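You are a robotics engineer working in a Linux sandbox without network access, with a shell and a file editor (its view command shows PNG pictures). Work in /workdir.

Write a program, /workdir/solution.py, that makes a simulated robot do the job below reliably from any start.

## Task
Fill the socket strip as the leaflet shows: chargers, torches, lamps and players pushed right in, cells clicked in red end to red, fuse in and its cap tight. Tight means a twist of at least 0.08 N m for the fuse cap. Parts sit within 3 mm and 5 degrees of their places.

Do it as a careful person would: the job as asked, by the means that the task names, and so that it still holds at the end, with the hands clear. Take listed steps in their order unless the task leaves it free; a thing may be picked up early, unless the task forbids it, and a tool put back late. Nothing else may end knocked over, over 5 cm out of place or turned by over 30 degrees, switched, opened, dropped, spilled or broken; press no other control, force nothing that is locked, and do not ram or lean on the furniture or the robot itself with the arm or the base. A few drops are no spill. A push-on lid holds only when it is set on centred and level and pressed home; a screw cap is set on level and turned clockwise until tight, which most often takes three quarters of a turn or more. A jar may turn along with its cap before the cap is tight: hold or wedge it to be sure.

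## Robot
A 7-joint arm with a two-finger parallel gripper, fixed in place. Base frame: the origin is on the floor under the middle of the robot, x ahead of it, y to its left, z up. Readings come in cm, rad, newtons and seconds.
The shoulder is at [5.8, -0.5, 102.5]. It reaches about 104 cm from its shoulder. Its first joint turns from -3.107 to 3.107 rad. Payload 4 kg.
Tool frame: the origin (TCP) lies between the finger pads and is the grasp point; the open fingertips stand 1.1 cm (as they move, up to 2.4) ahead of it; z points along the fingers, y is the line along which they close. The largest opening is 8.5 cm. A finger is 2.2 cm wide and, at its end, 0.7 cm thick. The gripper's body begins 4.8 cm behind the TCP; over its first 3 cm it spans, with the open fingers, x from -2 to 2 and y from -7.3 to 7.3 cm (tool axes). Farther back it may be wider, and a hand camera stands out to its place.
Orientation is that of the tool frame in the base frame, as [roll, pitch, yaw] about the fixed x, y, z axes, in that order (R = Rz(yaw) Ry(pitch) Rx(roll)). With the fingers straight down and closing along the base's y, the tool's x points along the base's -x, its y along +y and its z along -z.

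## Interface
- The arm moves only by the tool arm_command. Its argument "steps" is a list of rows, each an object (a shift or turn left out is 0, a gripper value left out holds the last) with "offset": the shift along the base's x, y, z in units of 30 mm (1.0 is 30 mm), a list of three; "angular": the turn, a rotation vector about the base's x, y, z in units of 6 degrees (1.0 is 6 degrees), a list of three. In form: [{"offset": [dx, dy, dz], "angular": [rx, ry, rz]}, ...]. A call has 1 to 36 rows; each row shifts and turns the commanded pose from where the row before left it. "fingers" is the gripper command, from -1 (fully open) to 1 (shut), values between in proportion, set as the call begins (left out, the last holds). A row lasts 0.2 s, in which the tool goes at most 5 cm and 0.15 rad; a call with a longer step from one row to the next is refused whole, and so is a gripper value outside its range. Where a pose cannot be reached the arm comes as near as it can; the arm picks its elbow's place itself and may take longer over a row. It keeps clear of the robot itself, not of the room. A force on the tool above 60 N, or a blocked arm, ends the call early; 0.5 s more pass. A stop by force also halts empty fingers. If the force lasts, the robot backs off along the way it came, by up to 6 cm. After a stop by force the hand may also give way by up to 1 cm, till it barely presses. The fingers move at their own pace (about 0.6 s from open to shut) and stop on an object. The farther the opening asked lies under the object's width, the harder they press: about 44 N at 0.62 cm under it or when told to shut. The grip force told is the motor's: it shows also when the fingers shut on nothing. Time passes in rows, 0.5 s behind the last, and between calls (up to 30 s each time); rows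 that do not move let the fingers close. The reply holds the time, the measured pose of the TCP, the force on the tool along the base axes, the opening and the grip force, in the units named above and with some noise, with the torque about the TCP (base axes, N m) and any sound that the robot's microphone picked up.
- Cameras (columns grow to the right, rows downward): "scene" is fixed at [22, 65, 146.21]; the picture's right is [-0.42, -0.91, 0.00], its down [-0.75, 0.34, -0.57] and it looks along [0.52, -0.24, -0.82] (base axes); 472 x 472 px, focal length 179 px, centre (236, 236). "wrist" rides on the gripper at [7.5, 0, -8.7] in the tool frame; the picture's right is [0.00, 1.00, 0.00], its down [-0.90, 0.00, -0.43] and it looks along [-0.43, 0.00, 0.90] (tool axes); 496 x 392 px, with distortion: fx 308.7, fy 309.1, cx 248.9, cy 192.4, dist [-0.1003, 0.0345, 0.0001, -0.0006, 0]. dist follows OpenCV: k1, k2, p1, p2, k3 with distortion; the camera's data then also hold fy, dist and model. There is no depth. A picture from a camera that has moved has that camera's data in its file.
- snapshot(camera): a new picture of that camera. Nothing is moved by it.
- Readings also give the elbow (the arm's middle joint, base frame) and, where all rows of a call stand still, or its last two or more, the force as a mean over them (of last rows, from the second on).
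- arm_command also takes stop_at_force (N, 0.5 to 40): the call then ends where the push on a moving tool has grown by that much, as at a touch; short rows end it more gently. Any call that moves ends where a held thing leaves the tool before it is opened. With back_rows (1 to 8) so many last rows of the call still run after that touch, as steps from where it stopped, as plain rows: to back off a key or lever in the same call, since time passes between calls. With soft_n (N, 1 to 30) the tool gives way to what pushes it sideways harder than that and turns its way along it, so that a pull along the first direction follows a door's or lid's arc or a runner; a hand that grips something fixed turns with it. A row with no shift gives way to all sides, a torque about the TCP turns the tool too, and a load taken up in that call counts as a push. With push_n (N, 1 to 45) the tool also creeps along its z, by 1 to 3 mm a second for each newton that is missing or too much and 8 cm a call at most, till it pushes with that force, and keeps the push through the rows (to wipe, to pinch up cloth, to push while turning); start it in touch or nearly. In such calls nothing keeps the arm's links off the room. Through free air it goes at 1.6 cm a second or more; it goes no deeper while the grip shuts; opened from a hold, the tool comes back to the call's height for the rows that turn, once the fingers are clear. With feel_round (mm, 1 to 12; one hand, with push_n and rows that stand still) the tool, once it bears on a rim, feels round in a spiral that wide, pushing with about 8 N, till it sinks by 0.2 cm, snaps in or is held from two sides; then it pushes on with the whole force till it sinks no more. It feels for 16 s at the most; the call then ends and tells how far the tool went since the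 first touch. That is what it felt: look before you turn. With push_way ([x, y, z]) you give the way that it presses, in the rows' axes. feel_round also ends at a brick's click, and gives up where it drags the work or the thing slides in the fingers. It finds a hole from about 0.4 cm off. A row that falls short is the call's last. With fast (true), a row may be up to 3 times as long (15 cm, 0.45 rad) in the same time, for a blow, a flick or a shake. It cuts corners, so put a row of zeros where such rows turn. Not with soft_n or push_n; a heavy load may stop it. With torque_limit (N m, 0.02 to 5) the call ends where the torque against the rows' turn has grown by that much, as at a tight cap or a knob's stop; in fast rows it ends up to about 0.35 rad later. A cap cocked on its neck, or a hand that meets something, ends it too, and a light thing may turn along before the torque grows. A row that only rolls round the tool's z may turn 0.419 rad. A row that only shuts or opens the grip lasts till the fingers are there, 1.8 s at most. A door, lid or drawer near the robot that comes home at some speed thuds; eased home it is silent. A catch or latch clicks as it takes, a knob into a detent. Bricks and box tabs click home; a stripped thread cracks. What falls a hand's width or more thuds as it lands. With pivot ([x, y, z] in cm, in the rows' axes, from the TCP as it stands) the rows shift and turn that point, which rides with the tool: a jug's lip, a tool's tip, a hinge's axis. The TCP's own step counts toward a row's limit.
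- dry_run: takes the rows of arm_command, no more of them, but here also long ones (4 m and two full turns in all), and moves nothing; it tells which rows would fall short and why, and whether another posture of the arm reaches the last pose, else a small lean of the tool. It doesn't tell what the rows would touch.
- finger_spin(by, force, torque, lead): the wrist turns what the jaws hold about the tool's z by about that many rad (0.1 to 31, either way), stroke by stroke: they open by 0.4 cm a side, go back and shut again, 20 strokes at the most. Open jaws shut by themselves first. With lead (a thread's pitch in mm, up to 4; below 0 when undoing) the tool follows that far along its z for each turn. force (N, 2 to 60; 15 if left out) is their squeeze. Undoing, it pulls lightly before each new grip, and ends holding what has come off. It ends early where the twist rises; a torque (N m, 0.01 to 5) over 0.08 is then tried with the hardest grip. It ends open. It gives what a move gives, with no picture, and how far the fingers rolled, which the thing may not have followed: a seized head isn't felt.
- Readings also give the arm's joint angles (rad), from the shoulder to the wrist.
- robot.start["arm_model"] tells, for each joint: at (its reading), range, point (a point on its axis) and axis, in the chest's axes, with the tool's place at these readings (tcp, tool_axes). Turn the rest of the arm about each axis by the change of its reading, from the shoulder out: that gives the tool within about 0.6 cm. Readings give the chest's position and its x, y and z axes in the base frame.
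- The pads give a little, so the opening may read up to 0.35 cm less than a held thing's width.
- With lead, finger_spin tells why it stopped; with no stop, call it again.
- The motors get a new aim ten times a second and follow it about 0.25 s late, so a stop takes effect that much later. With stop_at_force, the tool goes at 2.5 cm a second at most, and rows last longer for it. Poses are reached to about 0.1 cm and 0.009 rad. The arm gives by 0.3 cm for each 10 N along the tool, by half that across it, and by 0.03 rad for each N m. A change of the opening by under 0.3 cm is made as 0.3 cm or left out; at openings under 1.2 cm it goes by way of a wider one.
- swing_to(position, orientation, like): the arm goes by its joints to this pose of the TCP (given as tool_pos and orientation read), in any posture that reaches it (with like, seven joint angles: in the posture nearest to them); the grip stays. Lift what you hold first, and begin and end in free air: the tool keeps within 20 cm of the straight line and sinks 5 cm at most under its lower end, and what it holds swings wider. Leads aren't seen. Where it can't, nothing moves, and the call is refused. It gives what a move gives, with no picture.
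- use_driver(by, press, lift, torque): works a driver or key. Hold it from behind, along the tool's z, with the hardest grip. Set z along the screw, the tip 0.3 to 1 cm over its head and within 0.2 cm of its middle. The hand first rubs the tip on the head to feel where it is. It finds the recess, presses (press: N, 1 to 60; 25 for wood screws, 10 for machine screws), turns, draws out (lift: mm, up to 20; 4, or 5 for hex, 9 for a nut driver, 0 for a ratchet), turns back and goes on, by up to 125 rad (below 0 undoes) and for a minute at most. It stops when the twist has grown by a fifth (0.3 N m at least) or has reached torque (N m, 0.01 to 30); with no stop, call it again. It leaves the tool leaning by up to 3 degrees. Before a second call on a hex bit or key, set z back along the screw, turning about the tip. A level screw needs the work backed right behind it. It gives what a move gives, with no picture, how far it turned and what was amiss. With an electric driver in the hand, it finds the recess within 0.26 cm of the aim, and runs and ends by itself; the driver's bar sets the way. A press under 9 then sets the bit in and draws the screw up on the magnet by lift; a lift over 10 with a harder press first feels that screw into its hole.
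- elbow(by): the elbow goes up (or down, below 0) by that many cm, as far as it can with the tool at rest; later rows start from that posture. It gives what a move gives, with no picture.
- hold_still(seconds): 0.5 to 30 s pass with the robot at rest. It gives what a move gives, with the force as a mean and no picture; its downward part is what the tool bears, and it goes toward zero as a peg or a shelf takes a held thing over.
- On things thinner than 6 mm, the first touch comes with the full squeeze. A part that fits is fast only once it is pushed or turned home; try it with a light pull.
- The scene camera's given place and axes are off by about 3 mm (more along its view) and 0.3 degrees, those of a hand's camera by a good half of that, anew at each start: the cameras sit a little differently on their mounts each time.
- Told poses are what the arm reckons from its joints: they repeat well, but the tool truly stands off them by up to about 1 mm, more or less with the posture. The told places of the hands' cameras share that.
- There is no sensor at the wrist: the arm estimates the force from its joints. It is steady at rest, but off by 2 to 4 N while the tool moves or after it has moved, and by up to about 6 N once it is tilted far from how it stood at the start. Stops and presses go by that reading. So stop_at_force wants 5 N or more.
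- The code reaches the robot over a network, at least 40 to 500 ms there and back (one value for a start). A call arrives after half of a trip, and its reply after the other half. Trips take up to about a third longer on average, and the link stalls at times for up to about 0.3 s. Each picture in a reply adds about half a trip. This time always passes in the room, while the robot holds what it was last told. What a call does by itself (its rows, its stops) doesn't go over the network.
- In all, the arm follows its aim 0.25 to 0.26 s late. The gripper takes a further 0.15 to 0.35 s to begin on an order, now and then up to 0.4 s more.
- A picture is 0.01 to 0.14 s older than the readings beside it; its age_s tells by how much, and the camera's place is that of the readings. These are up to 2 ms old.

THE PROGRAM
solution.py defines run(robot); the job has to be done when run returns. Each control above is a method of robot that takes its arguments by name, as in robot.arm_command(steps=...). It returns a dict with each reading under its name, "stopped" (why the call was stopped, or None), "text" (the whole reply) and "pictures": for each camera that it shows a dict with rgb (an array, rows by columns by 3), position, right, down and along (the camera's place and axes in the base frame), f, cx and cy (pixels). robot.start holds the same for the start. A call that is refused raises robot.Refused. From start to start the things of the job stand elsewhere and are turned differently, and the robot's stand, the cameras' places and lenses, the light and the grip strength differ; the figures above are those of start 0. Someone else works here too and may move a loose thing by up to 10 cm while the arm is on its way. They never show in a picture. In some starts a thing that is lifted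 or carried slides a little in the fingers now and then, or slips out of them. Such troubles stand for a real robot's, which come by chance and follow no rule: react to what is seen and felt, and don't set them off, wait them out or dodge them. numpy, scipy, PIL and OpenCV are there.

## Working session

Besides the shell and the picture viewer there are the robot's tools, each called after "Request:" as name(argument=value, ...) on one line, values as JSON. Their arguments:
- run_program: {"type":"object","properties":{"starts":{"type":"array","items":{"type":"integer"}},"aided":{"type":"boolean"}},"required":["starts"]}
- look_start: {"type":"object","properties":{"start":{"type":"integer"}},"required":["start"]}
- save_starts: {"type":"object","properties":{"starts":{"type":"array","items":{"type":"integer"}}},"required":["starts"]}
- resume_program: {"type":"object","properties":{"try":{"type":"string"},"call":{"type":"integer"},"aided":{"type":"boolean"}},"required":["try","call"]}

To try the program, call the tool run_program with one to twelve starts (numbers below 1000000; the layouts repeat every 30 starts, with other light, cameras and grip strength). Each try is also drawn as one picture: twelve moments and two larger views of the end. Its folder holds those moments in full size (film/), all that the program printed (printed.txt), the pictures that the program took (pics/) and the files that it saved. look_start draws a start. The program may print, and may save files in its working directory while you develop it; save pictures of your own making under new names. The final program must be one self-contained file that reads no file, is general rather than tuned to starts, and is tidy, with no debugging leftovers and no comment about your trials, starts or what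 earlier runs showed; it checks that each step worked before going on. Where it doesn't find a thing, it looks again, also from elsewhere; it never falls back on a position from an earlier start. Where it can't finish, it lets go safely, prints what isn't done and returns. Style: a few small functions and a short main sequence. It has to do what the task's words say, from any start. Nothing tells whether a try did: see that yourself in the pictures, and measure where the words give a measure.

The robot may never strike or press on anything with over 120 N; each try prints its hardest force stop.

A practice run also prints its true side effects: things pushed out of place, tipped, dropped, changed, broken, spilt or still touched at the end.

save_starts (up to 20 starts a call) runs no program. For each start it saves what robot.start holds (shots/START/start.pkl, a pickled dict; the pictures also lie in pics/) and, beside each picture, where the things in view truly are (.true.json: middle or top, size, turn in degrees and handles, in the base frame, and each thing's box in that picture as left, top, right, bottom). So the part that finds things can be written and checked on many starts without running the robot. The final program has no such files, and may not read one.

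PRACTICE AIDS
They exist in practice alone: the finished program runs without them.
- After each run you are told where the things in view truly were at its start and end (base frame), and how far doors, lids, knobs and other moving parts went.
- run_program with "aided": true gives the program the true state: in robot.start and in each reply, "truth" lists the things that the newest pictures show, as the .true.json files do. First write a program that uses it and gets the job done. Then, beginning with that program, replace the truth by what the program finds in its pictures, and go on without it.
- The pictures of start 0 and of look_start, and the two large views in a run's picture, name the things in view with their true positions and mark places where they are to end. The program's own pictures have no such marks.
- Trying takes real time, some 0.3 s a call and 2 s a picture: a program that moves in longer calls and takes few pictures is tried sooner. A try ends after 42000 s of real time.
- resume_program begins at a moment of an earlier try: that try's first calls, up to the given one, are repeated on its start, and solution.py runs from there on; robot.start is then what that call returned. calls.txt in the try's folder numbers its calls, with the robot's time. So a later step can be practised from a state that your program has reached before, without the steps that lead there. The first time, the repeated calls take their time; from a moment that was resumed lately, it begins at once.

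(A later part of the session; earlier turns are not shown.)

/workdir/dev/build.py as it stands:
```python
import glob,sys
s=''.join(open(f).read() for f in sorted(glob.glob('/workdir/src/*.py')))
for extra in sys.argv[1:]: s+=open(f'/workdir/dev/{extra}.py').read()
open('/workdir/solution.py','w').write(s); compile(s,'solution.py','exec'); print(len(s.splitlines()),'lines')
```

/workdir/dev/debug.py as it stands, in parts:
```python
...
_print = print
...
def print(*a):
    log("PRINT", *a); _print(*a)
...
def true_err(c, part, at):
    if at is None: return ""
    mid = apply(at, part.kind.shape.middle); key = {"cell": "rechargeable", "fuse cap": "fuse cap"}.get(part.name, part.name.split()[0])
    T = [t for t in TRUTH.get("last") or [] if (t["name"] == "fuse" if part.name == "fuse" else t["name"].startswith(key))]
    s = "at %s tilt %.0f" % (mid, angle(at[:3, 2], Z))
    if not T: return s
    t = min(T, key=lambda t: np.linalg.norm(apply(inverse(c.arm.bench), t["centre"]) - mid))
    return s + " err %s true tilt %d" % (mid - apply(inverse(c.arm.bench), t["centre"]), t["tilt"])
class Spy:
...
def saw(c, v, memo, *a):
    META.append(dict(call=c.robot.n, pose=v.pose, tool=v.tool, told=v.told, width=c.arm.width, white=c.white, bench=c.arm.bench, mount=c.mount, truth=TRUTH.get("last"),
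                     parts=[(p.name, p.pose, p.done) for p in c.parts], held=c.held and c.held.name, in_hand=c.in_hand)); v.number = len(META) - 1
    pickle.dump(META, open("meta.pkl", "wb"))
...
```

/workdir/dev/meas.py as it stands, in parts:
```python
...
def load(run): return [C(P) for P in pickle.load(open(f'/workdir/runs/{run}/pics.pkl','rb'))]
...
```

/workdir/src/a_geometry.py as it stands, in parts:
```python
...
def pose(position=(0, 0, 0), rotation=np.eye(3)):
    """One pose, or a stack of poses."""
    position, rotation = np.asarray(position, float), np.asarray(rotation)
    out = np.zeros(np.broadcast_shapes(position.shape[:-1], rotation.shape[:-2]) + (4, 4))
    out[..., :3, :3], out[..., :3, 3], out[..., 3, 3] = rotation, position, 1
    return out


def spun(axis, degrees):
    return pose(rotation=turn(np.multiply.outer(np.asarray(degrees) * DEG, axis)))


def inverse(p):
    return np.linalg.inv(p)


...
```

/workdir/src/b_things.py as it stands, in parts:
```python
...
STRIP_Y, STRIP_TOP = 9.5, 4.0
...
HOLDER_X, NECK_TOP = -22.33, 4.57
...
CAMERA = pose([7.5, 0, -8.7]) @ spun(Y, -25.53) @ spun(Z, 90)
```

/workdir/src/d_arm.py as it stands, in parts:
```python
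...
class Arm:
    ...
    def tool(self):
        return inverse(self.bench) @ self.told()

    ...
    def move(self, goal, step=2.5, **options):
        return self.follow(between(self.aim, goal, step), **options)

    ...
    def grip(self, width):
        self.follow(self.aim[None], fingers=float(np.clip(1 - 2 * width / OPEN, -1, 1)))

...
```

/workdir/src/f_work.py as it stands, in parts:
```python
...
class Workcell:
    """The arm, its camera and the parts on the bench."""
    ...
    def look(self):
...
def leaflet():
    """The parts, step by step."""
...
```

View /workdir/runs/017_start1/film.png

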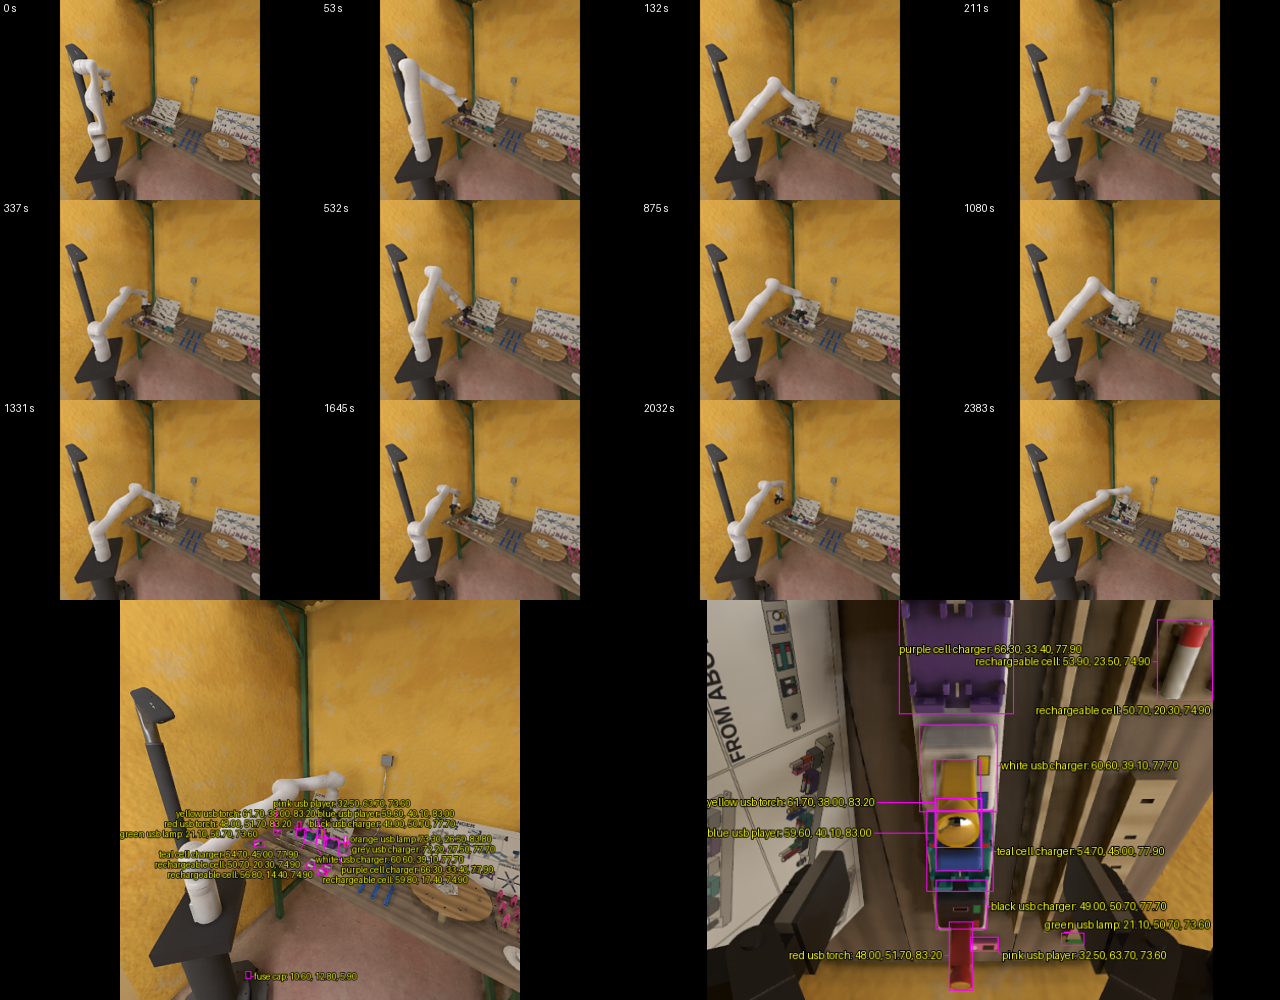

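```bash
cd /workdir && tail -n +74 runs/017_start1/log.txt | grep -v "find cell\|cell: there" | cut -c1-250 | sed 's/the tool went since the first touch/went/; s/the commanded pose is now the measured one//' | head -120
```

```text
 622   plan [0.02 0.01 5.9 ] lean 1 slant 0 yaw 0 w 4.8 -> goal 0.2s
 651   hold 0.52 moved [ 0.06  0.02 -0.05  0.38  0.84  0.16] w 4.8 at [-13.38   9.46   8.68] tilt 1 err [-0.06 -0.   -0.08] true tilt 0 view 54
 652   put [-13.45   9.53   6.88] lean 1 slant 0 yaw 0
 652       #248 arm_command z 8.81 F [0.4, -0.3, -0.9] Tz -0.28 w 4.8 stopped in row 9: the force on the tool changed by as much as was aske 
 655       #249 arm_command z 6.85 F [-1.7, -3.9, 1.2] Tz 0.11 w 4.8 stopped in row 3: it sank and bears again, or is held from two sides;  {'went': [-0.04, -0.03, -1.28], 'heard': 'snap'}
 665 == FIT teal charger #252
 675   find teal charger 0.72 at [20.79 -0.02  3.84] tilt 1 err [ 0.03  0.01 -0.12] true tilt 0 views [55, 56]
 675   plan [20.78 -0.04  5.99] lean 1 slant -1 yaw -0 w 5.2 -> goal 0.2s
 688       #264 arm_command z 9.52 F [0.4, 1.0, -2.2] Tz -0.1 w 4.07 stopped in row 5: the held thing left the tool; the commanded pose is  
 690 PRINT teal charger: it slipped out of the fingers
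 704   find teal charger 0.65 at [20.87  0.02  3.9 ] tilt 1 err [ 0.03 -0.03 -0.06] true tilt 0 views [58, 59]
 714   find teal charger 0.71 at [20.83  0.03  3.85] tilt 0 err [-0.   -0.02 -0.11] true tilt 0 views [60, 61]
 714   plan [20.82  0.02  6.01] lean 0 slant -0 yaw -2 w 5.2 -> goal 0.0s
 735   hold 0.67 moved [-0.05  0.01  0.03 -0.03 -0.12 -0.08] w 5.19 at [-5.28  9.51  8.78] tilt 0 err [-0.02  0.05 -0.19] true tilt 0 view 63
 736   put [-5.18  9.51  7.04] lean 0 slant -0 yaw -0
 736       #289 arm_command z 8.25 F [1.2, 0.7, -1.0] Tz -0.09 w 5.19 stopped in row 13: the force on the tool changed by as much as was ask 
 740       #290 arm_command z 6.95 F [-1.1, -1.2, -0.2] Tz 0.06 w 5.19 stopped in row 3: it sank and bears again, or is held from two sides;  {'went': [-0.02, 0.04, -1.21], 'heard': 'snap'}
 752 == FIT white charger #293
 761   find white charger 0.65 at [-20.69  -0.03   3.7 ] tilt 0 err [ 0.06  0.05 -0.06] true tilt 0 views [64, 65]
 761   plan [-20.7   -0.03   5.98] lean 0 slant 0 yaw 180 w 4.8 -> goal 0.1s
 789   hold 0.57 moved [ 0.06  0.01  0.03 -0.02  0.21  0.21] w 4.8 at [2.9  9.47 8.56] tilt 0 err [-0.05  0.02 -0.1 ] true tilt 0 view 67
 791   put [3.03 9.49 6.96] lean 0 slant -0 yaw -180
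 791       #313 arm_command z 8.08 F [2.3, -0.5, -0.2] Tz -0.03 w 4.8 stopped in row 15: the force on the tool changed by as much as was ask 
 795       #314 arm_command z 6.97 F [0.6, 0.2, -1.1] Tz -0.06 w 4.8 stopped in row 3: it sank and bears again, or is held from two sides;  {'went': [0.0, -0.03, -1.05], 'heard': 'snap'}
 805 == FIT purple charger #317
 813   find purple charger 0.74 at [-10.43  -0.02   3.82] tilt 1 err [-0.01  0.06 -0.15] true tilt 0 views [68, 69]
 813   plan [-10.4   -0.03   6.32] lean 1 slant -0 yaw 0 w 5.2 -> goal 0.2s
 843   hold 0.64 moved [-0.06  0.    0.07 -0.09  0.88  0.04] w 5.19 at [11.08  9.53  8.75] tilt 1 err [-0.    0.   -0.21] true tilt 1 view 71
 844   put [11.27  9.5   7.42] lean 1 slant -0 yaw 0
 844       #336 arm_command z 8.63 F [0.4, 1.6, 0.8] Tz 0.02 w 5.19 stopped in row 13: the force on the tool changed by as much as was ask 
 848       #337 arm_command z 7.29 F [-3.8, 0.3, 2.1] Tz 0.03 w 5.19 stopped in row 3: it sank and bears again, or is held from two sides;  {'went': [-0.04, 0.0, -1.27], 'heard': 'snap'}
 858 == FIT grey charger #340
 870   find grey charger 0.73 at [10.5  -0.09  3.68] tilt 2 err [ 0.07 -0.07 -0.08] true tilt 0 views [72, 73]
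 870   plan [10.29 -0.03  5.94] lean 11 slant 2 yaw -0 w 4.8 -> goal 0.1s
 892   hold 0.61 moved [-0.    0.01 -0.04  0.52 -0.82  0.11] w 4.8 at [19.39  9.54  8.64] tilt 1 err [ 0.04 -0.06 -0.02] true tilt 1 view 75
 894   put [19.15  9.53  6.87] lean 11 slant 1 yaw 0
 894       #360 arm_command z 8.14 F [1.8, -1.1, -1.1] Tz -0.07 w 4.8 stopped in row 12: the force on the tool changed by as much as was ask 
 898       #361 arm_command z 6.89 F [-1.4, -2.1, 0.9] Tz 0.14 w 4.8 stopped in row 3: it sank and bears again, or is held from two sides;  {'went': [0.0, -0.05, -1.03], 'heard': 'snap'}
 907 == FIT cell #364
1022 == FIT cell #422
1128 == FIT cell #478
1259 == FIT cell #544
1464 == FIT blue player #654
1476   find blue player 0.70 at [-8.64 -8.51  3.91] tilt 0 err [ 0.02 -0.01 -0.05] true tilt 0 views [156, 157]
1476   plan [-8.65 -8.51  6.26] lean 0 slant -0 yaw -180 w 2.5 -> goal 0.4s
1508   hold 0.70 moved [-0.01  0.01  0.   -0.03  1.94  0.03] w 2.48 at [ 1.55  9.51 12.64] tilt 2 err [ 0.02  0.05 -0.12] true tilt 0 view 159
1510   put [ 1.66  9.5  12.  ] lean 2 slant -0 yaw 0
1510       #676 arm_command z 13.01 F [0.5, -0.1, 0.2] Tz 0.14 w 2.48 stopped in row 16: the force on the tool changed by as much as was ask 
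1514       #677 arm_command z 12.24 F [-0.8, -1.5, 0.9] Tz 0.11 w 2.48 stopped in row 3: it sank and bears again, or is held from two sides;  {'went': [0.06, -0.14, -0.71], 'heard': 'snap'}
1528 == FIT green lamp #680
1561   find green lamp 0.61 at [-29.2   -9.57   5.01] tilt 20 err [ 0.39 -0.23  0.05] true tilt 20 views [160, 161]
1561   plan [-29.41  -9.78   6.58] lean 10 slant 0 yaw -137 w 1.2 -> goal 0.4s
1585 PRINT green lamp: the fingers closed to 0.0 cm, not 1.2 cm
1616   find green lamp 0.73 at [-33.07 -10.26   0.66] tilt 90 err [-0.01 -0.   -0.  ] true tilt 90 views [163, 164]
1621       #708 swing_to z 32.98 F [4.6, -8.1, -1.1] Tz 0.36 w 8.32 the arm was blocked (hand on something outside); the commanded pose is {'stops so far': 1}
1627 PRINT green lamp: the arm was stopped on its way (the arm was blocked (hand on something outside); )
1627       #709 arm_command z 32.89 F [2.9, -6.0, -2.6] Tz 0.02 w 8.4  {'stops so far': 1}
1628       #710 arm_command z 35.18 F [0.9, 3.1, -2.6] Tz 0.02 w 8.48  {'stops so far': 1}
1630       #711 arm_command z 35.16 F [0.9, 3.1, -2.4] Tz 0.03 w 8.48  {'stops so far': 1}
1632 PRINT green lamp: there is no free way
1632       #712 arm_command z 35.17 F [0.9, 3.1, -2.5] Tz 0.03 w 8.48  {'stops so far': 1}
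1633       #713 arm_command z 36.12 F [-0.1, 2.9, -3.1] Tz 0.03 w 8.48  {'stops so far': 1}
1634       #714 arm_command z 36.09 F [-0.2, 2.9, -3.1] Tz 0.02 w 8.48  {'stops so far': 1}
1636       #715 swing_to z 8.52 F [-0.9, 2.5, -1.3] Tz 0.01 w 8.48  {'stops so far': 1}
1638       #717 arm_command z 9.88 F [-0.1, 2.1, -2.3] Tz -0.18 w 8.48  {'stops so far': 1}
1640       #718 swing_to z 9.82 F [0.0, -0.3, -2.7] Tz 0.05 w 8.48  {'stops so far': 1}
1645       #719 arm_command z 8.21 F [0.5, -0.6, -0.4] Tz 0.05 w 8.48  {'stops so far': 1}
1646   find green lamp 0.75 at [-33.04 -10.2    0.62] tilt 90 err [ 0.02  0.06 -0.05] true tilt 90 views [165, 166]
1646   plan [-33.82 -14.1    2.76] lean 40 slant 2 yaw -105 w 1.8 -> goal 0.2s
1646 PRINT green lamp: there is no free way
1646       #721 arm_command z 8.23 F [1.6, 0.7, -1.0] Tz 0.13 w 8.48  {'stops so far': 1}
1648       #722 arm_command z 10.22 F [-0.4, 0.0, -0.5] Tz 0.06 w 8.48  {'stops so far': 1}
1650       #723 arm_command z 10.23 F [0.0, 0.7, 0.0] Tz 0.09 w 8.48  {'stops so far': 1}
1651       #724 arm_command z 12.90 F [0.5, 1.7, -1.5] Tz 0.05 w 8.48  {'stops so far': 1}
1652       #725 swing_to z 12.90 F [-0.8, 0.9, -0.1] Tz 0.04 w 8.48  {'stops so far': 1}
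1657       #726 arm_command z 8.52 F [0.0, 1.8, -1.4] Tz 0.06 w 8.48  {'stops so far': 1}
1658       #728 arm_command z 9.96 F [1.0, 0.1, -0.1] Tz 0.12 w 8.48  {'stops so far': 1}
1660       #729 swing_to z 9.82 F [-0.9, 1.0, -0.9] Tz 0.24 w 8.48  {'stops so far': 1}
1664       #730 arm_command z 8.24 F [0.2, -0.8, -2.3] Tz 0.13 w 8.48  {'stops so far': 1}
1666   find green lamp 0.74 at [-33.02 -10.17   0.63] tilt 90 err [ 0.03  0.08 -0.04] true tilt 90 views [167, 168]
1666   plan [-33.74 -13.79   2.89] lean 2 slant -2 yaw 77 w 1.8 -> [  36.82   -9.18    0.6   100.84   41.77 -100.84] 1.0s
1666 PRINT green lamp: there is no free way
1666       #732 arm_command z 8.24 F [0.0, -0.7, -2.4] Tz 0.13 w 8.48  {'stops so far': 1}
1669       #733 arm_command z 10.20 F [-0.4, -1.1, -2.6] Tz 0.0 w 8.48  {'stops so far': 1}
1670       #734 arm_command z 10.17 F [-0.4, -1.1, -2.4] Tz 0.05 w 8.48  {'stops so far': 1}
1672       #735 arm_command z 12.82 F [0.8, -0.9, -1.3] Tz 0.02 w 8.48  {'stops so far': 1}
1673       #736 swing_to z 12.94 F [0.9, 1.9, -1.2] Tz -0.01 w 8.48  {'stops so far': 1}
1678       #737 arm_command z 8.58 F [0.6, 2.0, -1.9] Tz 0.06 w 8.48  {'stops so far': 1}
1679       #739 arm_command z 9.93 F [0.6, 1.3, -1.6] Tz 0.04 w 8.48  {'stops so far': 1}
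1681       #740 swing_to z 9.82 F [0.2, 1.0, 0.9] Tz 0.07 w 8.48  {'stops so far': 1}
1685       #741 arm_command z 8.20 F [0.2, 0.9, -1.4] Tz 0.11 w 8.48  {'stops so far': 1}
1686   find green lamp 0.74 at [-33.04 -10.18   0.61] tilt 90 err [ 0.02  0.08 -0.06] true tilt 90 views [169, 170]
1686   plan [-33.77 -13.8    2.86] lean 2 slant -2 yaw 77 w 1.8 -> [  36.82   -9.18    0.6   100.84   41.77 -100.84] 1.0s
1686 PRINT green lamp: there is no free way
1686       #743 arm_command z 8.20 F [0.2, 0.8, -1.5] Tz 0.11 w 8.48  {'stops so far': 1}
1690       #744 arm_command z 10.17 F [0.0, 0.4, -1.6] Tz 0.07 w 8.48  {'stops so far': 1}
1691       #745 arm_command z 10.13 F [0.1, 0.3, -1.4] Tz 0.06 w 8.48  {'stops so far': 1}
1692       #746 arm_command z 12.77 F [0.2, -1.2, -1.0] Tz -0.06 w 8.48  {'stops so far': 1}
1694       #747 swing_to z 12.90 F [-0.4, 1.3, -0.6] Tz -0.04 w 8.48  {'stops so far': 1}
1698       #748 arm_command z 8.57 F [0.5, -1.6, 0.3] Tz -0.19 w 8.48  {'stops so far': 1}
1700       #750 arm_command z 9.92 F [0.2, -0.3, -2.3] Tz -0.06 w 8.48  {'stops so far': 1}
1702       #751 swing_to z 9.76 F [-0.5, 0.3, -0.5] Tz 0.11 w 8.48  {'stops so far': 1}
1706       #752 arm_command z 8.17 F [0.3, 0.0, -1.1] Tz -0.02 w 8.48  {'stops so far': 1}
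1707   find green lamp 0.74 at [-33.02 -10.18   0.62] tilt 90 err [ 0.03  0.08 -0.05] true tilt 90 views [171, 172]
1707   plan [-33.76 -13.8    2.87] lean 2 slant -2 yaw 77 w 1.8 -> [  36.82   -9.18    0.6   100.84   41.77 -100.84] 0.9s
1707 PRINT green lamp: there is no free way
1707       #754 arm_command z 8.17 F [0.5, 0.1, -1.1] Tz -0.02 w 8.48  {'stops so far': 1}
1710       #755 arm_command z 10.15 F [1.4, 0.4, -0.7] Tz 0.05 w 8.48  {'stops so far': 1}
1712       #756 arm_command z 10.10 F [1.6, 0.3, -0.6] Tz 0.04 w 8.48  {'stops so far': 1}
1713       #757 arm_command z 12.87 F [0.4, 0.3, -1.3] Tz 0.09 w 8.48  {'stops so far': 1}
1714       #758 swing_to z 12.97 F [1.2, 1.3, -0.8] Tz -0.05 w 8.48  {'stops so far': 1}
1719       #759 arm_command z 8.52 F [0.3, -0.1, -1.5] Tz 0.1 w 8.48  {'stops so far': 1}
1720       #761 arm_command z 9.90 F [-0.3, 0.7, -3.3] Tz -0.05 w 8.48  {'stops so far': 1}
1722       #762 swing_to z 9.77 F [0.3, 0.4, -0.5] Tz 0.08 w 8.48  {'stops so far': 1}
1726       #763 arm_command z 8.18 F [1.5, 0.9, -0.4] Tz -0.06 w 8.48  {'stops so far': 1}
1728   find green lamp 0.74 at [-33.03 -10.19   0.6 ] tilt 90 err [ 0.02  0.07 -0.07] true tilt 90 views [173, 174]
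1728   plan [-33.79 -13.8    2.86] lean 1 slant -1 yaw 77 w 1.8 -> [  36.82   -9.18    0.6   100.84   41.77 -100.84] 0.9s
1728 PRINT green lamp: there is no free way
1728       #765 arm_command z 8.20 F [1.5, 0.8, -0.6] Tz -0.06 w 8.48  {'stops so far': 1}
1731       #766 arm_command z 10.22 F [1.1, 0.2, -2.3] Tz -0.02 w 8.48  {'stops so far': 1}
```

```bash
cd /workdir && cat > dev/hist.py <<'E'
import pickle,sys,numpy as np
np.set_printoptions(precision=1,suppress=True)
M=pickle.load(open(sys.argv[1]+'/meta.pkl','rb')); B=np.linalg.inv(M[-1]['bench']); last={}
for i,m in enumerate(M):
    for t in m['truth'] or []:
        if sys.argv[2] in t['name']:
            c=(B@[*t['centre'],1])[:3]
            if t['name'] not in last or np.abs(c-last[t['name']]).max()>.15: print('view',i,'call',m['call'],t['name'],c,t['tilt'],t['yaw'],'tool',m['tool'][:3,3])
            last[t['name']]=c
E
python dev/hist.py runs/017_start1 green; python dev/hist.py runs/017_start1 teal;  sed -n '654,700p' runs/017_start1/calls.txt | tr '\n' ';'; grep -A200 "FIT red" runs/017_start1/log.txt | sed "s/{'stops so far': .}//; s/the tool went since the first touch/went/; s/the commanded pose is now the measured one//" | grep -v "#[0-9]* [a-z_]* z .* w [0-9.]*  $" | cut -c1-230 | head -60
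```

```text
view 0 call 2 green usb lamp [-28.7  -8.6   4.8] 0 -45.0 tool [-0.  -6.  34.9]
view 23 call 135 green usb lamp [-29.6  -9.3   5. ] 20 -45.0 tool [-21.3  10.7  13.6]
view 163 call 702 green usb lamp [-33.1 -10.3   0.7] 90 -148.0 tool [-28.6  -6.   12.4]
view 0 call 2 teal cell charger [20.8 -0.   4. ] 0 -45.0 tool [-0.  -6.  34.9]
view 63 call 287 teal cell charger [-5.3  9.5  9. ] 0 -45.0 tool [-5.2  9.5 11. ]
view 64 call 297 teal cell charger [-5.3  9.5  5. ] 0 -45.0 tool [-20.1  -1.5  12.5]
654 1464.0 s arm_command;655 1465.5 s arm_command;656 1469.1 s swing_to;657 1470.2 s arm_command;658 1470.6 s snapshot;659 1472.2 s arm_command;660 1475.1 s swing_to;661 1476.3 s arm_command;662 1476.7 s snapshot;663 1479.0 s arm_command;664 1484.7 s swing_to;665 1485.9 s arm_command;666 1486.3 s snapshot;667 1488.3 s arm_command;668 1492.0 s arm_command;669 1493.5 s arm_command;670 1495.4 s arm_command;671 1497.3 s arm_command;672 1506.9 s swing_to;673 1508.3 s arm_command;674 1508.7 s snapshot;675 1510.0 s arm_command;676 1514.2 s arm_command;677 1521.9 s arm_command;678 1523.4 s arm_command;679 1525.4 s arm_command;680 1527.5 s arm_command;681 1528.8 s arm_command;682 1541.5 s swing_to;683 1543.2 s arm_command;684 1543.7 s snapshot;685 1545.8 s arm_command;686 1559.5 s swing_to;687 1561.3 s arm_command;688 1561.7 s snapshot;689 1564.4 s arm_command;690 1575.2 s swing_to;691 1576.5 s arm_command;692 1577.0 s snapshot;693 1578.9 s arm_command;694 1583.2 s arm_command;695 1584.8 s arm_command;696 1586.3 s arm_command;697 1588.8 s arm_command;698 1590.7 s arm_command;699 1592.2 s arm_command;700 1595.7 s swing_to;1734 == FIT red torch #767
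1747   find red torch 0.62 at [-13.57  -8.48   4.2 ] tilt 0 err [0.1  0.09 0.03] true tilt 0 views [175, 176]
1747   plan [-13.57  -8.49   6.37] lean 0 slant 0 yaw 180 w 2.1 -> goal 0.4s
1775   hold 0.44 moved [0.16 0.01 0.01 0.03 1.   0.02] w 2.04 at [-15.01   9.5   12.8 ] tilt 1 err [-0.06 -0.03 -0.07] true tilt 0 view 178
1777   put [-14.71   9.49  12.04] lean 1 slant 0 yaw -180
1777       #789 arm_command z 13.10 F [0.5, 1.8, 0.9] Tz 0.01 w 2.04 stopped in row 14: the force on the tool changed by as much as was ask 
1781       #790 arm_command z 12.38 F [0.3, 1.2, 1.6] Tz 0.21 w 2.04 stopped in row 3: it sank and bears again, or is held from two sides;  {'went': [0.05, -0.08, -0.71], 'heard': 'snap', 'stops so far': 1}
1795 == FIT orange lamp #793
1807   find orange lamp 0.61 at [-18.72  -8.52   4.75] tilt 0 err [-0.09  0.05 -0.02] true tilt 0 views [179, 180]
1807   plan [-18.71  -8.78   6.33] lean 10 slant -0 yaw 90 w 1.2 -> goal 0.2s
1833   hold 0.48 moved [ 0.02 -0.   -0.   -0.23  0.87 -0.01] w 1.2 at [20.78  9.52 13.48] tilt 1 err [ 0.01  0.07 -0.18] true tilt 0 view 182
1835   put [20.78  9.26 12.03] lean 9 slant -0 yaw 90
1835       #814 arm_command z 12.81 F [1.9, -1.3, -1.1] Tz 0.11 w 1.2 stopped in row 17: the force on the tool changed by as much as was ask 
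1839       #815 arm_command z 12.24 F [-0.3, -0.9, -0.5] Tz -0.17 w 1.2 stopped in row 3: it sank and bears again, or is held from two sides;  {'went': [-0.06, 0.01, -0.54], 'heard': 'snap', 'stops so far': 1}
1860 == FIT pink player #818
1875   find pink player 0.69 at [-3.63 -8.53  4.02] tilt 0 err [0.01 0.05 0.05] true tilt 0 views [183, 184]
1875   plan [-3.15 -8.52  6.29] lean 20 slant 0 yaw 1 w 2.5 -> goal 0.2s
1904   hold 0.73 moved [-0.02  0.01 -0.04 -0.07 -1.61  0.06] w 2.48 at [17.97  9.55 15.7 ] tilt 2 err [-0.04  0.03  0.04] true tilt 0 view 186
1905   put [17.55  9.5  11.89] lean 18 slant -0 yaw -180
1905       #840 arm_command z 13.13 F [1.2, -1.2, 2.0] Tz -0.09 w 2.48 stopped in row 19: the force on the tool changed by as much as was ask 
1910       #841 arm_command z 13.00 F [-2.0, 2.2, 9.2] Tz 0.06 w 2.48  {'went': [-0.01, -0.23, -0.04], 'stops so far': 1}
1928 PRINT pink player: it did not click in
1930       #843 arm_command z 17.32 F [0.2, 0.0, -0.2] Tz -0.22 w 3.36  {'heard': 'thud', 'stops so far': 1}
1954   find pink player 0.60 at [24.5   5.09  0.75] tilt 88 err [-0.22  0.02  0.09] true tilt 90 views [187, 188]
1979   find pink player 0.69 at [24.59  5.09  0.69] tilt 89 err [-0.14  0.03  0.03] true tilt 90 views [189, 190]
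1979 PRINT pink player: there is no way to take it
2000   find pink player 0.73 at [24.62  5.11  0.64] tilt 89 err [-0.1   0.04 -0.02] true tilt 90 views [191, 192]
2000   plan [24.69  4.97  2.27] lean 20 slant 1 yaw -75 w 6.5 -> [-34.1    9.05   0.61  69.28  69.28 -69.28] 1.4s
2035   hold 0.53 moved [ 0.12  0.01 -0.09  0.4  -2.   -0.46] w 6.52 at [-33.92   7.     2.65] tilt 91 err [ 0.12  0.   -0.01] true tilt 91 view 194
2037   put [-34.13   7.02   2.21] lean 18 slant 1 yaw -0
2056   find pink player 0.64 at [-34.1    7.02   0.66] tilt 90 err [ 0.08  0.02 -0.01] true tilt 90 views [195, 196]
2056   plan [-34.1    4.48   2.32] lean 60 slant -1 yaw 89 w 2.5 -> goal 0.4s
2056 PRINT pink player: there is no free way
2069   find pink player 0.64 at [-34.1    7.01   0.62] tilt 90 err [ 0.08  0.01 -0.04] true tilt 90 views [197, 198]
2069   plan [-34.11   4.47   2.28] lean 60 slant -1 yaw 88 w 2.5 -> goal 0.4s
2069 PRINT pink player: there is no free way
2083   find pink player 0.69 at [-34.14   7.01   0.62] tilt 90 err [ 0.04  0.02 -0.04] true tilt 90 views [199, 200]
2083   plan [-34.14   4.47   2.28] lean 60 slant -1 yaw 88 w 2.5 -> goal 0.3s
2083 PRINT pink player: there is no free way
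2094   find pink player 0.71 at [-34.15   7.05   0.62] tilt 90 err [ 0.03  0.05 -0.04] true tilt 90 views [201, 202]
2094   plan [-34.15   4.51   2.28] lean 60 slant -1 yaw 89 w 2.5 -> goal 0.4s
2094 PRINT pink player: there is no free way
2108   find pink player 0.75 at [-34.17   7.07   0.65] tilt 90 err [ 0.01  0.08 -0.02] true tilt 90 views [203, 204]
2108   plan [-34.17   4.53   2.3 ] lean 60 slant -0 yaw 89 w 2.5 -> goal 0.3s
2108 PRINT pink player: there is no free way
2113 == FIT yellow torch #923
2120   find yellow torch 0.52 at [-27.04 -12.81   0.86] tilt 84 err [-0.07 -0.14 -0.  ] true tilt 85 views [205, 206]
2120   plan [-27.32 -13.31   2.28] lean 8 slant -6 yaw -104 w 6.9 -> [  36.39  -12.79    1.05 -100.84   41.77  100.84] 1.8s
2143       #935 swing_to z 19.47 F [3.4, -1.0, -1.1] Tz -0.05 w 3.49 the held thing left the tool; the commanded pose is now the measured o {'heard': 'thud', 'stops so far': 1}
2146 PRINT yellow torch: the arm was stopped on its way (the held thing left the tool; )
2160   find yellow torch 0.74 at [-22.45  -0.54   3.8 ] tilt 84 err [-0.   -0.04 -0.06] true tilt 84 views [208, 209]
2170   find yellow torch 0.71 at [-22.45  -0.52   3.77] tilt 84 err [-0.01 -0.01 -0.09] true tilt 84 views [210, 211]
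2170   plan [-22.93  -0.61   5.59] lean 16 slant -15 yaw -91 w 2.0 -> [  36.79   -4.61    1.05  100.84   41.77 -100.84] 1.7s
2200   hold 0.50 moved [-0.06 -0.    0.11 -0.01  1.25 -0.33] w 2.24 at [35.18 -6.21  2.97] tilt 91 err [-0.07 -0.03 -0.19] true tilt 90 view 213
2202   put [35.21 -6.19  3.04] lean 1 slant -0 yaw 45
```

```bash
cd /workdir
cat >> dev/debug.py <<'E'
def restored(robot, run_dir, view):
    m = pickle.load(open("/workdir/runs/%s/meta.pkl" % run_dir, "rb"))[view]; steps = leaflet()
    start = dict(robot.start); s0 = pickle.load(open("/workdir/shots/1/start.pkl", "rb"))
    spy = Spy(robot); spy.start = {**s0, **start, "pictures": s0["pictures"]}
    c = Workcell(spy, [p for s in steps for p in s]); c.arm.bench, c.mount, c.white = m["bench"], m["mount"], m["white"]
    c.camera_shift = m.get("shift", pose(-(s0["pictures"]["wrist"]["position"] - (pose(s0["tool_pos"], Rotation.from_euler("xyz", s0["orientation"]).as_matrix()) @ CAMERA)[:3, 3])))
    for p, (n, at, done) in zip(c.parts, m["parts"]):
        p.pose, p.done = at, done
        if n == m["held"] and not done and not c.held: c.held, c.in_hand, c.held_width = p, m["in_hand"], round(m["width"], 1)
    return c, steps
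def say(c, tag=""):
    r = c.arm.reply; _print(tag, c.arm.tool[:3, 3], "F", r["ft_force"], "T", r["ft_torque"], "w", r["width"], r.get("heard", ""), (r["stopped"] or "")[:60])
E
sed -i 's/held=c.held and c.held.name,/shift=c.camera_shift, held=c.held and c.held.name,/' dev/debug.py
cat > dev/x.py <<'E'
def run(robot):
    c, steps = restored(robot, "017_start1", 22); a = c.arm; say(c, "start")
    axis, start = pose([HOLDER_X, STRIP_Y, 0]), a.aim
    c.look(); _print(true_err(c, c.held, a.tool @ c.in_hand))
    for k in range(1, 7):
        a.move(axis @ spun(Z, -15 * k) @ inverse(axis) @ start); say(c, k); c.look(); _print(true_err(c, c.held, a.tool @ c.in_hand))
    a.grip(2.9); say(c); c.look(); _print(true_err(c, c.held, a.tool @ c.in_hand))
    a.grip(3.4); say(c); c.look(); _print(true_err(c, c.held, a.tool @ c.in_hand))
E
python dev/build.py debug x; sed -n 60,68p runs/017_start1/calls.txt; cat dev/e1.py | head -40
```

```text
1351 lines
60 146.4 s arm_command
61 148.2 s arm_command
62 152.7 s swing_to
63 154.0 s arm_command
64 154.4 s snapshot
65 155.8 s arm_command
66 160.1 s arm_command
67 164.5 s arm_command
68 166.0 s arm_command
def run(robot):
    a=A(robot)
    a.swing(down([CUP_X,SHELF_Y,20])); a.snap(); f=a.where('fuse'); a.grip(2.0)
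    z=2.35+finger_reach(.6)
    a.move(down([f[0],f[1],z+3])); a.move(down([f[0],f[1],z]),stop_at_force=6); a.grip(0); a.snap(); a.up(16); a.snap()
    a.swing(down([HOLDER_X,STRIP_Y,16]))
    a.move(down([HOLDER_X,STRIP_Y,NECK_TOP+z-.8+.6])); a.snap(); a.tell('fuse')
    a.move(down([HOLDER_X,STRIP_Y,NECK_TOP+z-.8-1.3]),stop_at_force=6); a.still(3); a.snap(); a.tell('fuse')
    print(a.r['text'])
    a.grip(2); a.up(14); a.snap(); a.tell('fuse'); a.up(20)
    c=a.where('fuse cap'); a.swing(down([c[0],c[1],20])); a.snap(); c=a.where('fuse cap'); a.grip(4.5)
    z=.6+finger_reach(2.6)
    a.move(down([c[0],c[1],z+3])); a.move(down([c[0],c[1],z]),stop_at_force=6); a.grip(0); a.up(18); a.snap()
    a.swing(down([HOLDER_X,STRIP_Y,18]))
    a.move(down([HOLDER_X,STRIP_Y,6.0+z])); a.snap(); a.tell('fuse cap')
    a.move(down([HOLDER_X,STRIP_Y,3.8+z]),stop_at_force=6); a.still(3); a.snap(); a.tell('fuse cap')
    for i in range(3):
        a.r=robot.finger_spin(by=12,force=30,torque=.15,lead=1.5); a.say('spin'); print(a.r['text']); a.snap(); a.tell('fuse cap')
    a.aim=a.told(); a.up(18); a.snap()
```

Request:
resume_program(try="017_start1", call=66, aided=true)

```text
start 1: the program ran to its end; ended at 178 s after 17 calls; force stops 0; side effects: none; picture: runs/018_start1/film.png
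truly, at the start (base frame, cm): fuse middle [62.9, 11.3, 75.1], turned -45.0 degrees; black usb charger middle [51.7, 34.5, 76.7], turned -45.0 degrees; red usb torch middle [36.0, 38.2, 77.1], turned -45.0 degrees; green usb lamp middle [25.4, 48.8, 77.7], turned -45.0 degrees; teal cell charger middle [66.4, 19.9, 76.9], turned -45.0 degrees; rechargeable cell middle [53.9, 23.5, 74.9], turned -45.0 degrees; rechargeable cell middle [50.7, 20.3, 74.9], turned 135.0 degrees; white usb charger middle [37.0, 49.2, 76.7], turned -45.0 degrees; blue usb player middle [39.6, 34.7, 76.9], turned -45.0 degrees; yellow usb torch middle [23.7, 44.7, 73.8], turned 117.0 degrees; purple cell charger middle [44.3, 41.9, 76.9], turned -45.0 degrees; rechargeable cell middle [59.8, 17.4, 74.9], turned 135.0 degrees; rechargeable cell middle [56.8, 14.4, 74.9], turned -45.0 degrees; grey usb charger middle [59.1, 27.2, 76.7], turned -45.0 degrees; pink usb player middle [43.1, 31.1, 76.9], turned -45.0 degrees; orange usb lamp middle [32.5, 41.7, 77.7], turned -45.0 degrees
truly, at the end (base frame, cm): black usb charger middle [51.7, 34.5, 76.7], turned -45.0 degrees; red usb torch middle [36.0, 38.2, 77.1], turned -45.0 degrees; green usb lamp middle [25.4, 48.8, 77.7], turned -45.0 degrees; teal cell charger middle [66.4, 19.9, 76.9], turned -45.0 degrees; rechargeable cell middle [50.7, 20.3, 74.9], turned 135.0 degrees; white usb charger middle [37.0, 49.2, 76.7], turned -45.0 degrees; blue usb player middle [39.6, 34.7, 76.9], turned -45.0 degrees; yellow usb torch middle [23.7, 44.7, 73.8], turned 117.0 degrees; purple cell charger middle [44.3, 41.9, 76.9], turned -45.0 degrees; rechargeable cell middle [59.8, 17.4, 74.9], turned 135.0 degrees; rechargeable cell middle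 [56.8, 14.4, 74.9], turned -45.0 degrees; grey usb charger middle [59.1, 27.2, 76.7], turned -45.0 degrees; pink usb player middle [43.1, 31.1, 76.9], turned -45.0 degrees; orange usb lamp middle [32.5, 41.7, 77.7], turned -45.0 degrees; fuse cap middle [42.6, 57.1, 78.4], turned 76.0 degrees; leaflet middle [71.9, 55.7, 86.3], turned -54.0 degrees
start [-22.35   9.56   7.56] F [-0.7, -0.6, 2.4] T [-0.22, -0.05, -0.03] w 2.65  
at [-22.38   9.57   5.65] tilt 1 err [-0.01 -0.03 -0.11] true tilt 0
1 [-22.4    9.54   7.56] F [-1.0, 0.3, 4.0] T [-0.44, -0.05, 0.01] w 2.65  
at [-22.41   9.54   5.65] tilt 0 err [ 0.03  0.   -0.11] true tilt 0
2 [-22.37   9.55   7.56] F [1.1, -0.1, 4.0] T [-0.27, 0.2, 0.12] w 2.65  
at [-22.38   9.56   5.65] tilt 1 err [-0.01 -0.05 -0.11] true tilt 0
3 [-22.38   9.54   7.56] F [1.0, -1.1, 1.7] T [-0.07, 0.21, 0.01] w 2.65  
at [-22.38   9.56   5.65] tilt 1 err [-0.01 -0.04 -0.11] true tilt 0
4 [-22.33   9.45   7.28] F [-0.7, 0.2, -0.6] T [-0.48, 0.01, 0.09] w 2.65  
at [-22.33   9.46   5.37] tilt 0 err [ 0.04 -0.   -0.09] true tilt 0
5 [-22.32   9.44   7.28] F [0.5, 0.9, -2.6] T [-0.35, 0.01, 0.15] w 2.65  
at [-22.32   9.46   5.37] tilt 0 err [ 0.05 -0.01 -0.09] true tilt 0
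6 [-22.32   9.46   7.27] F [-0.7, 1.3, -3.5] T [-0.33, 0.16, 0.14] w 2.65  
at [-22.31   9.47   5.36] tilt 0 err [ 0.06  0.   -0.1 ] true tilt 0
 [-22.28   9.48   7.37] F [0.0, 0.0, -0.4] T [-0.17, -0.09, -0.03] w 2.93  
at [-22.27   9.5    5.46] tilt 1 err [ 0.09  0.03 -0.  ] true tilt 0
 [-22.29   9.44   7.32] F [0.7, 0.3, -0.6] T [-0.27, 0.09, -0.03] w 3.44  
at [-22.28   9.46   5.41] tilt 1 err [ 0.09 -0.   -0.05] true tilt 0
```

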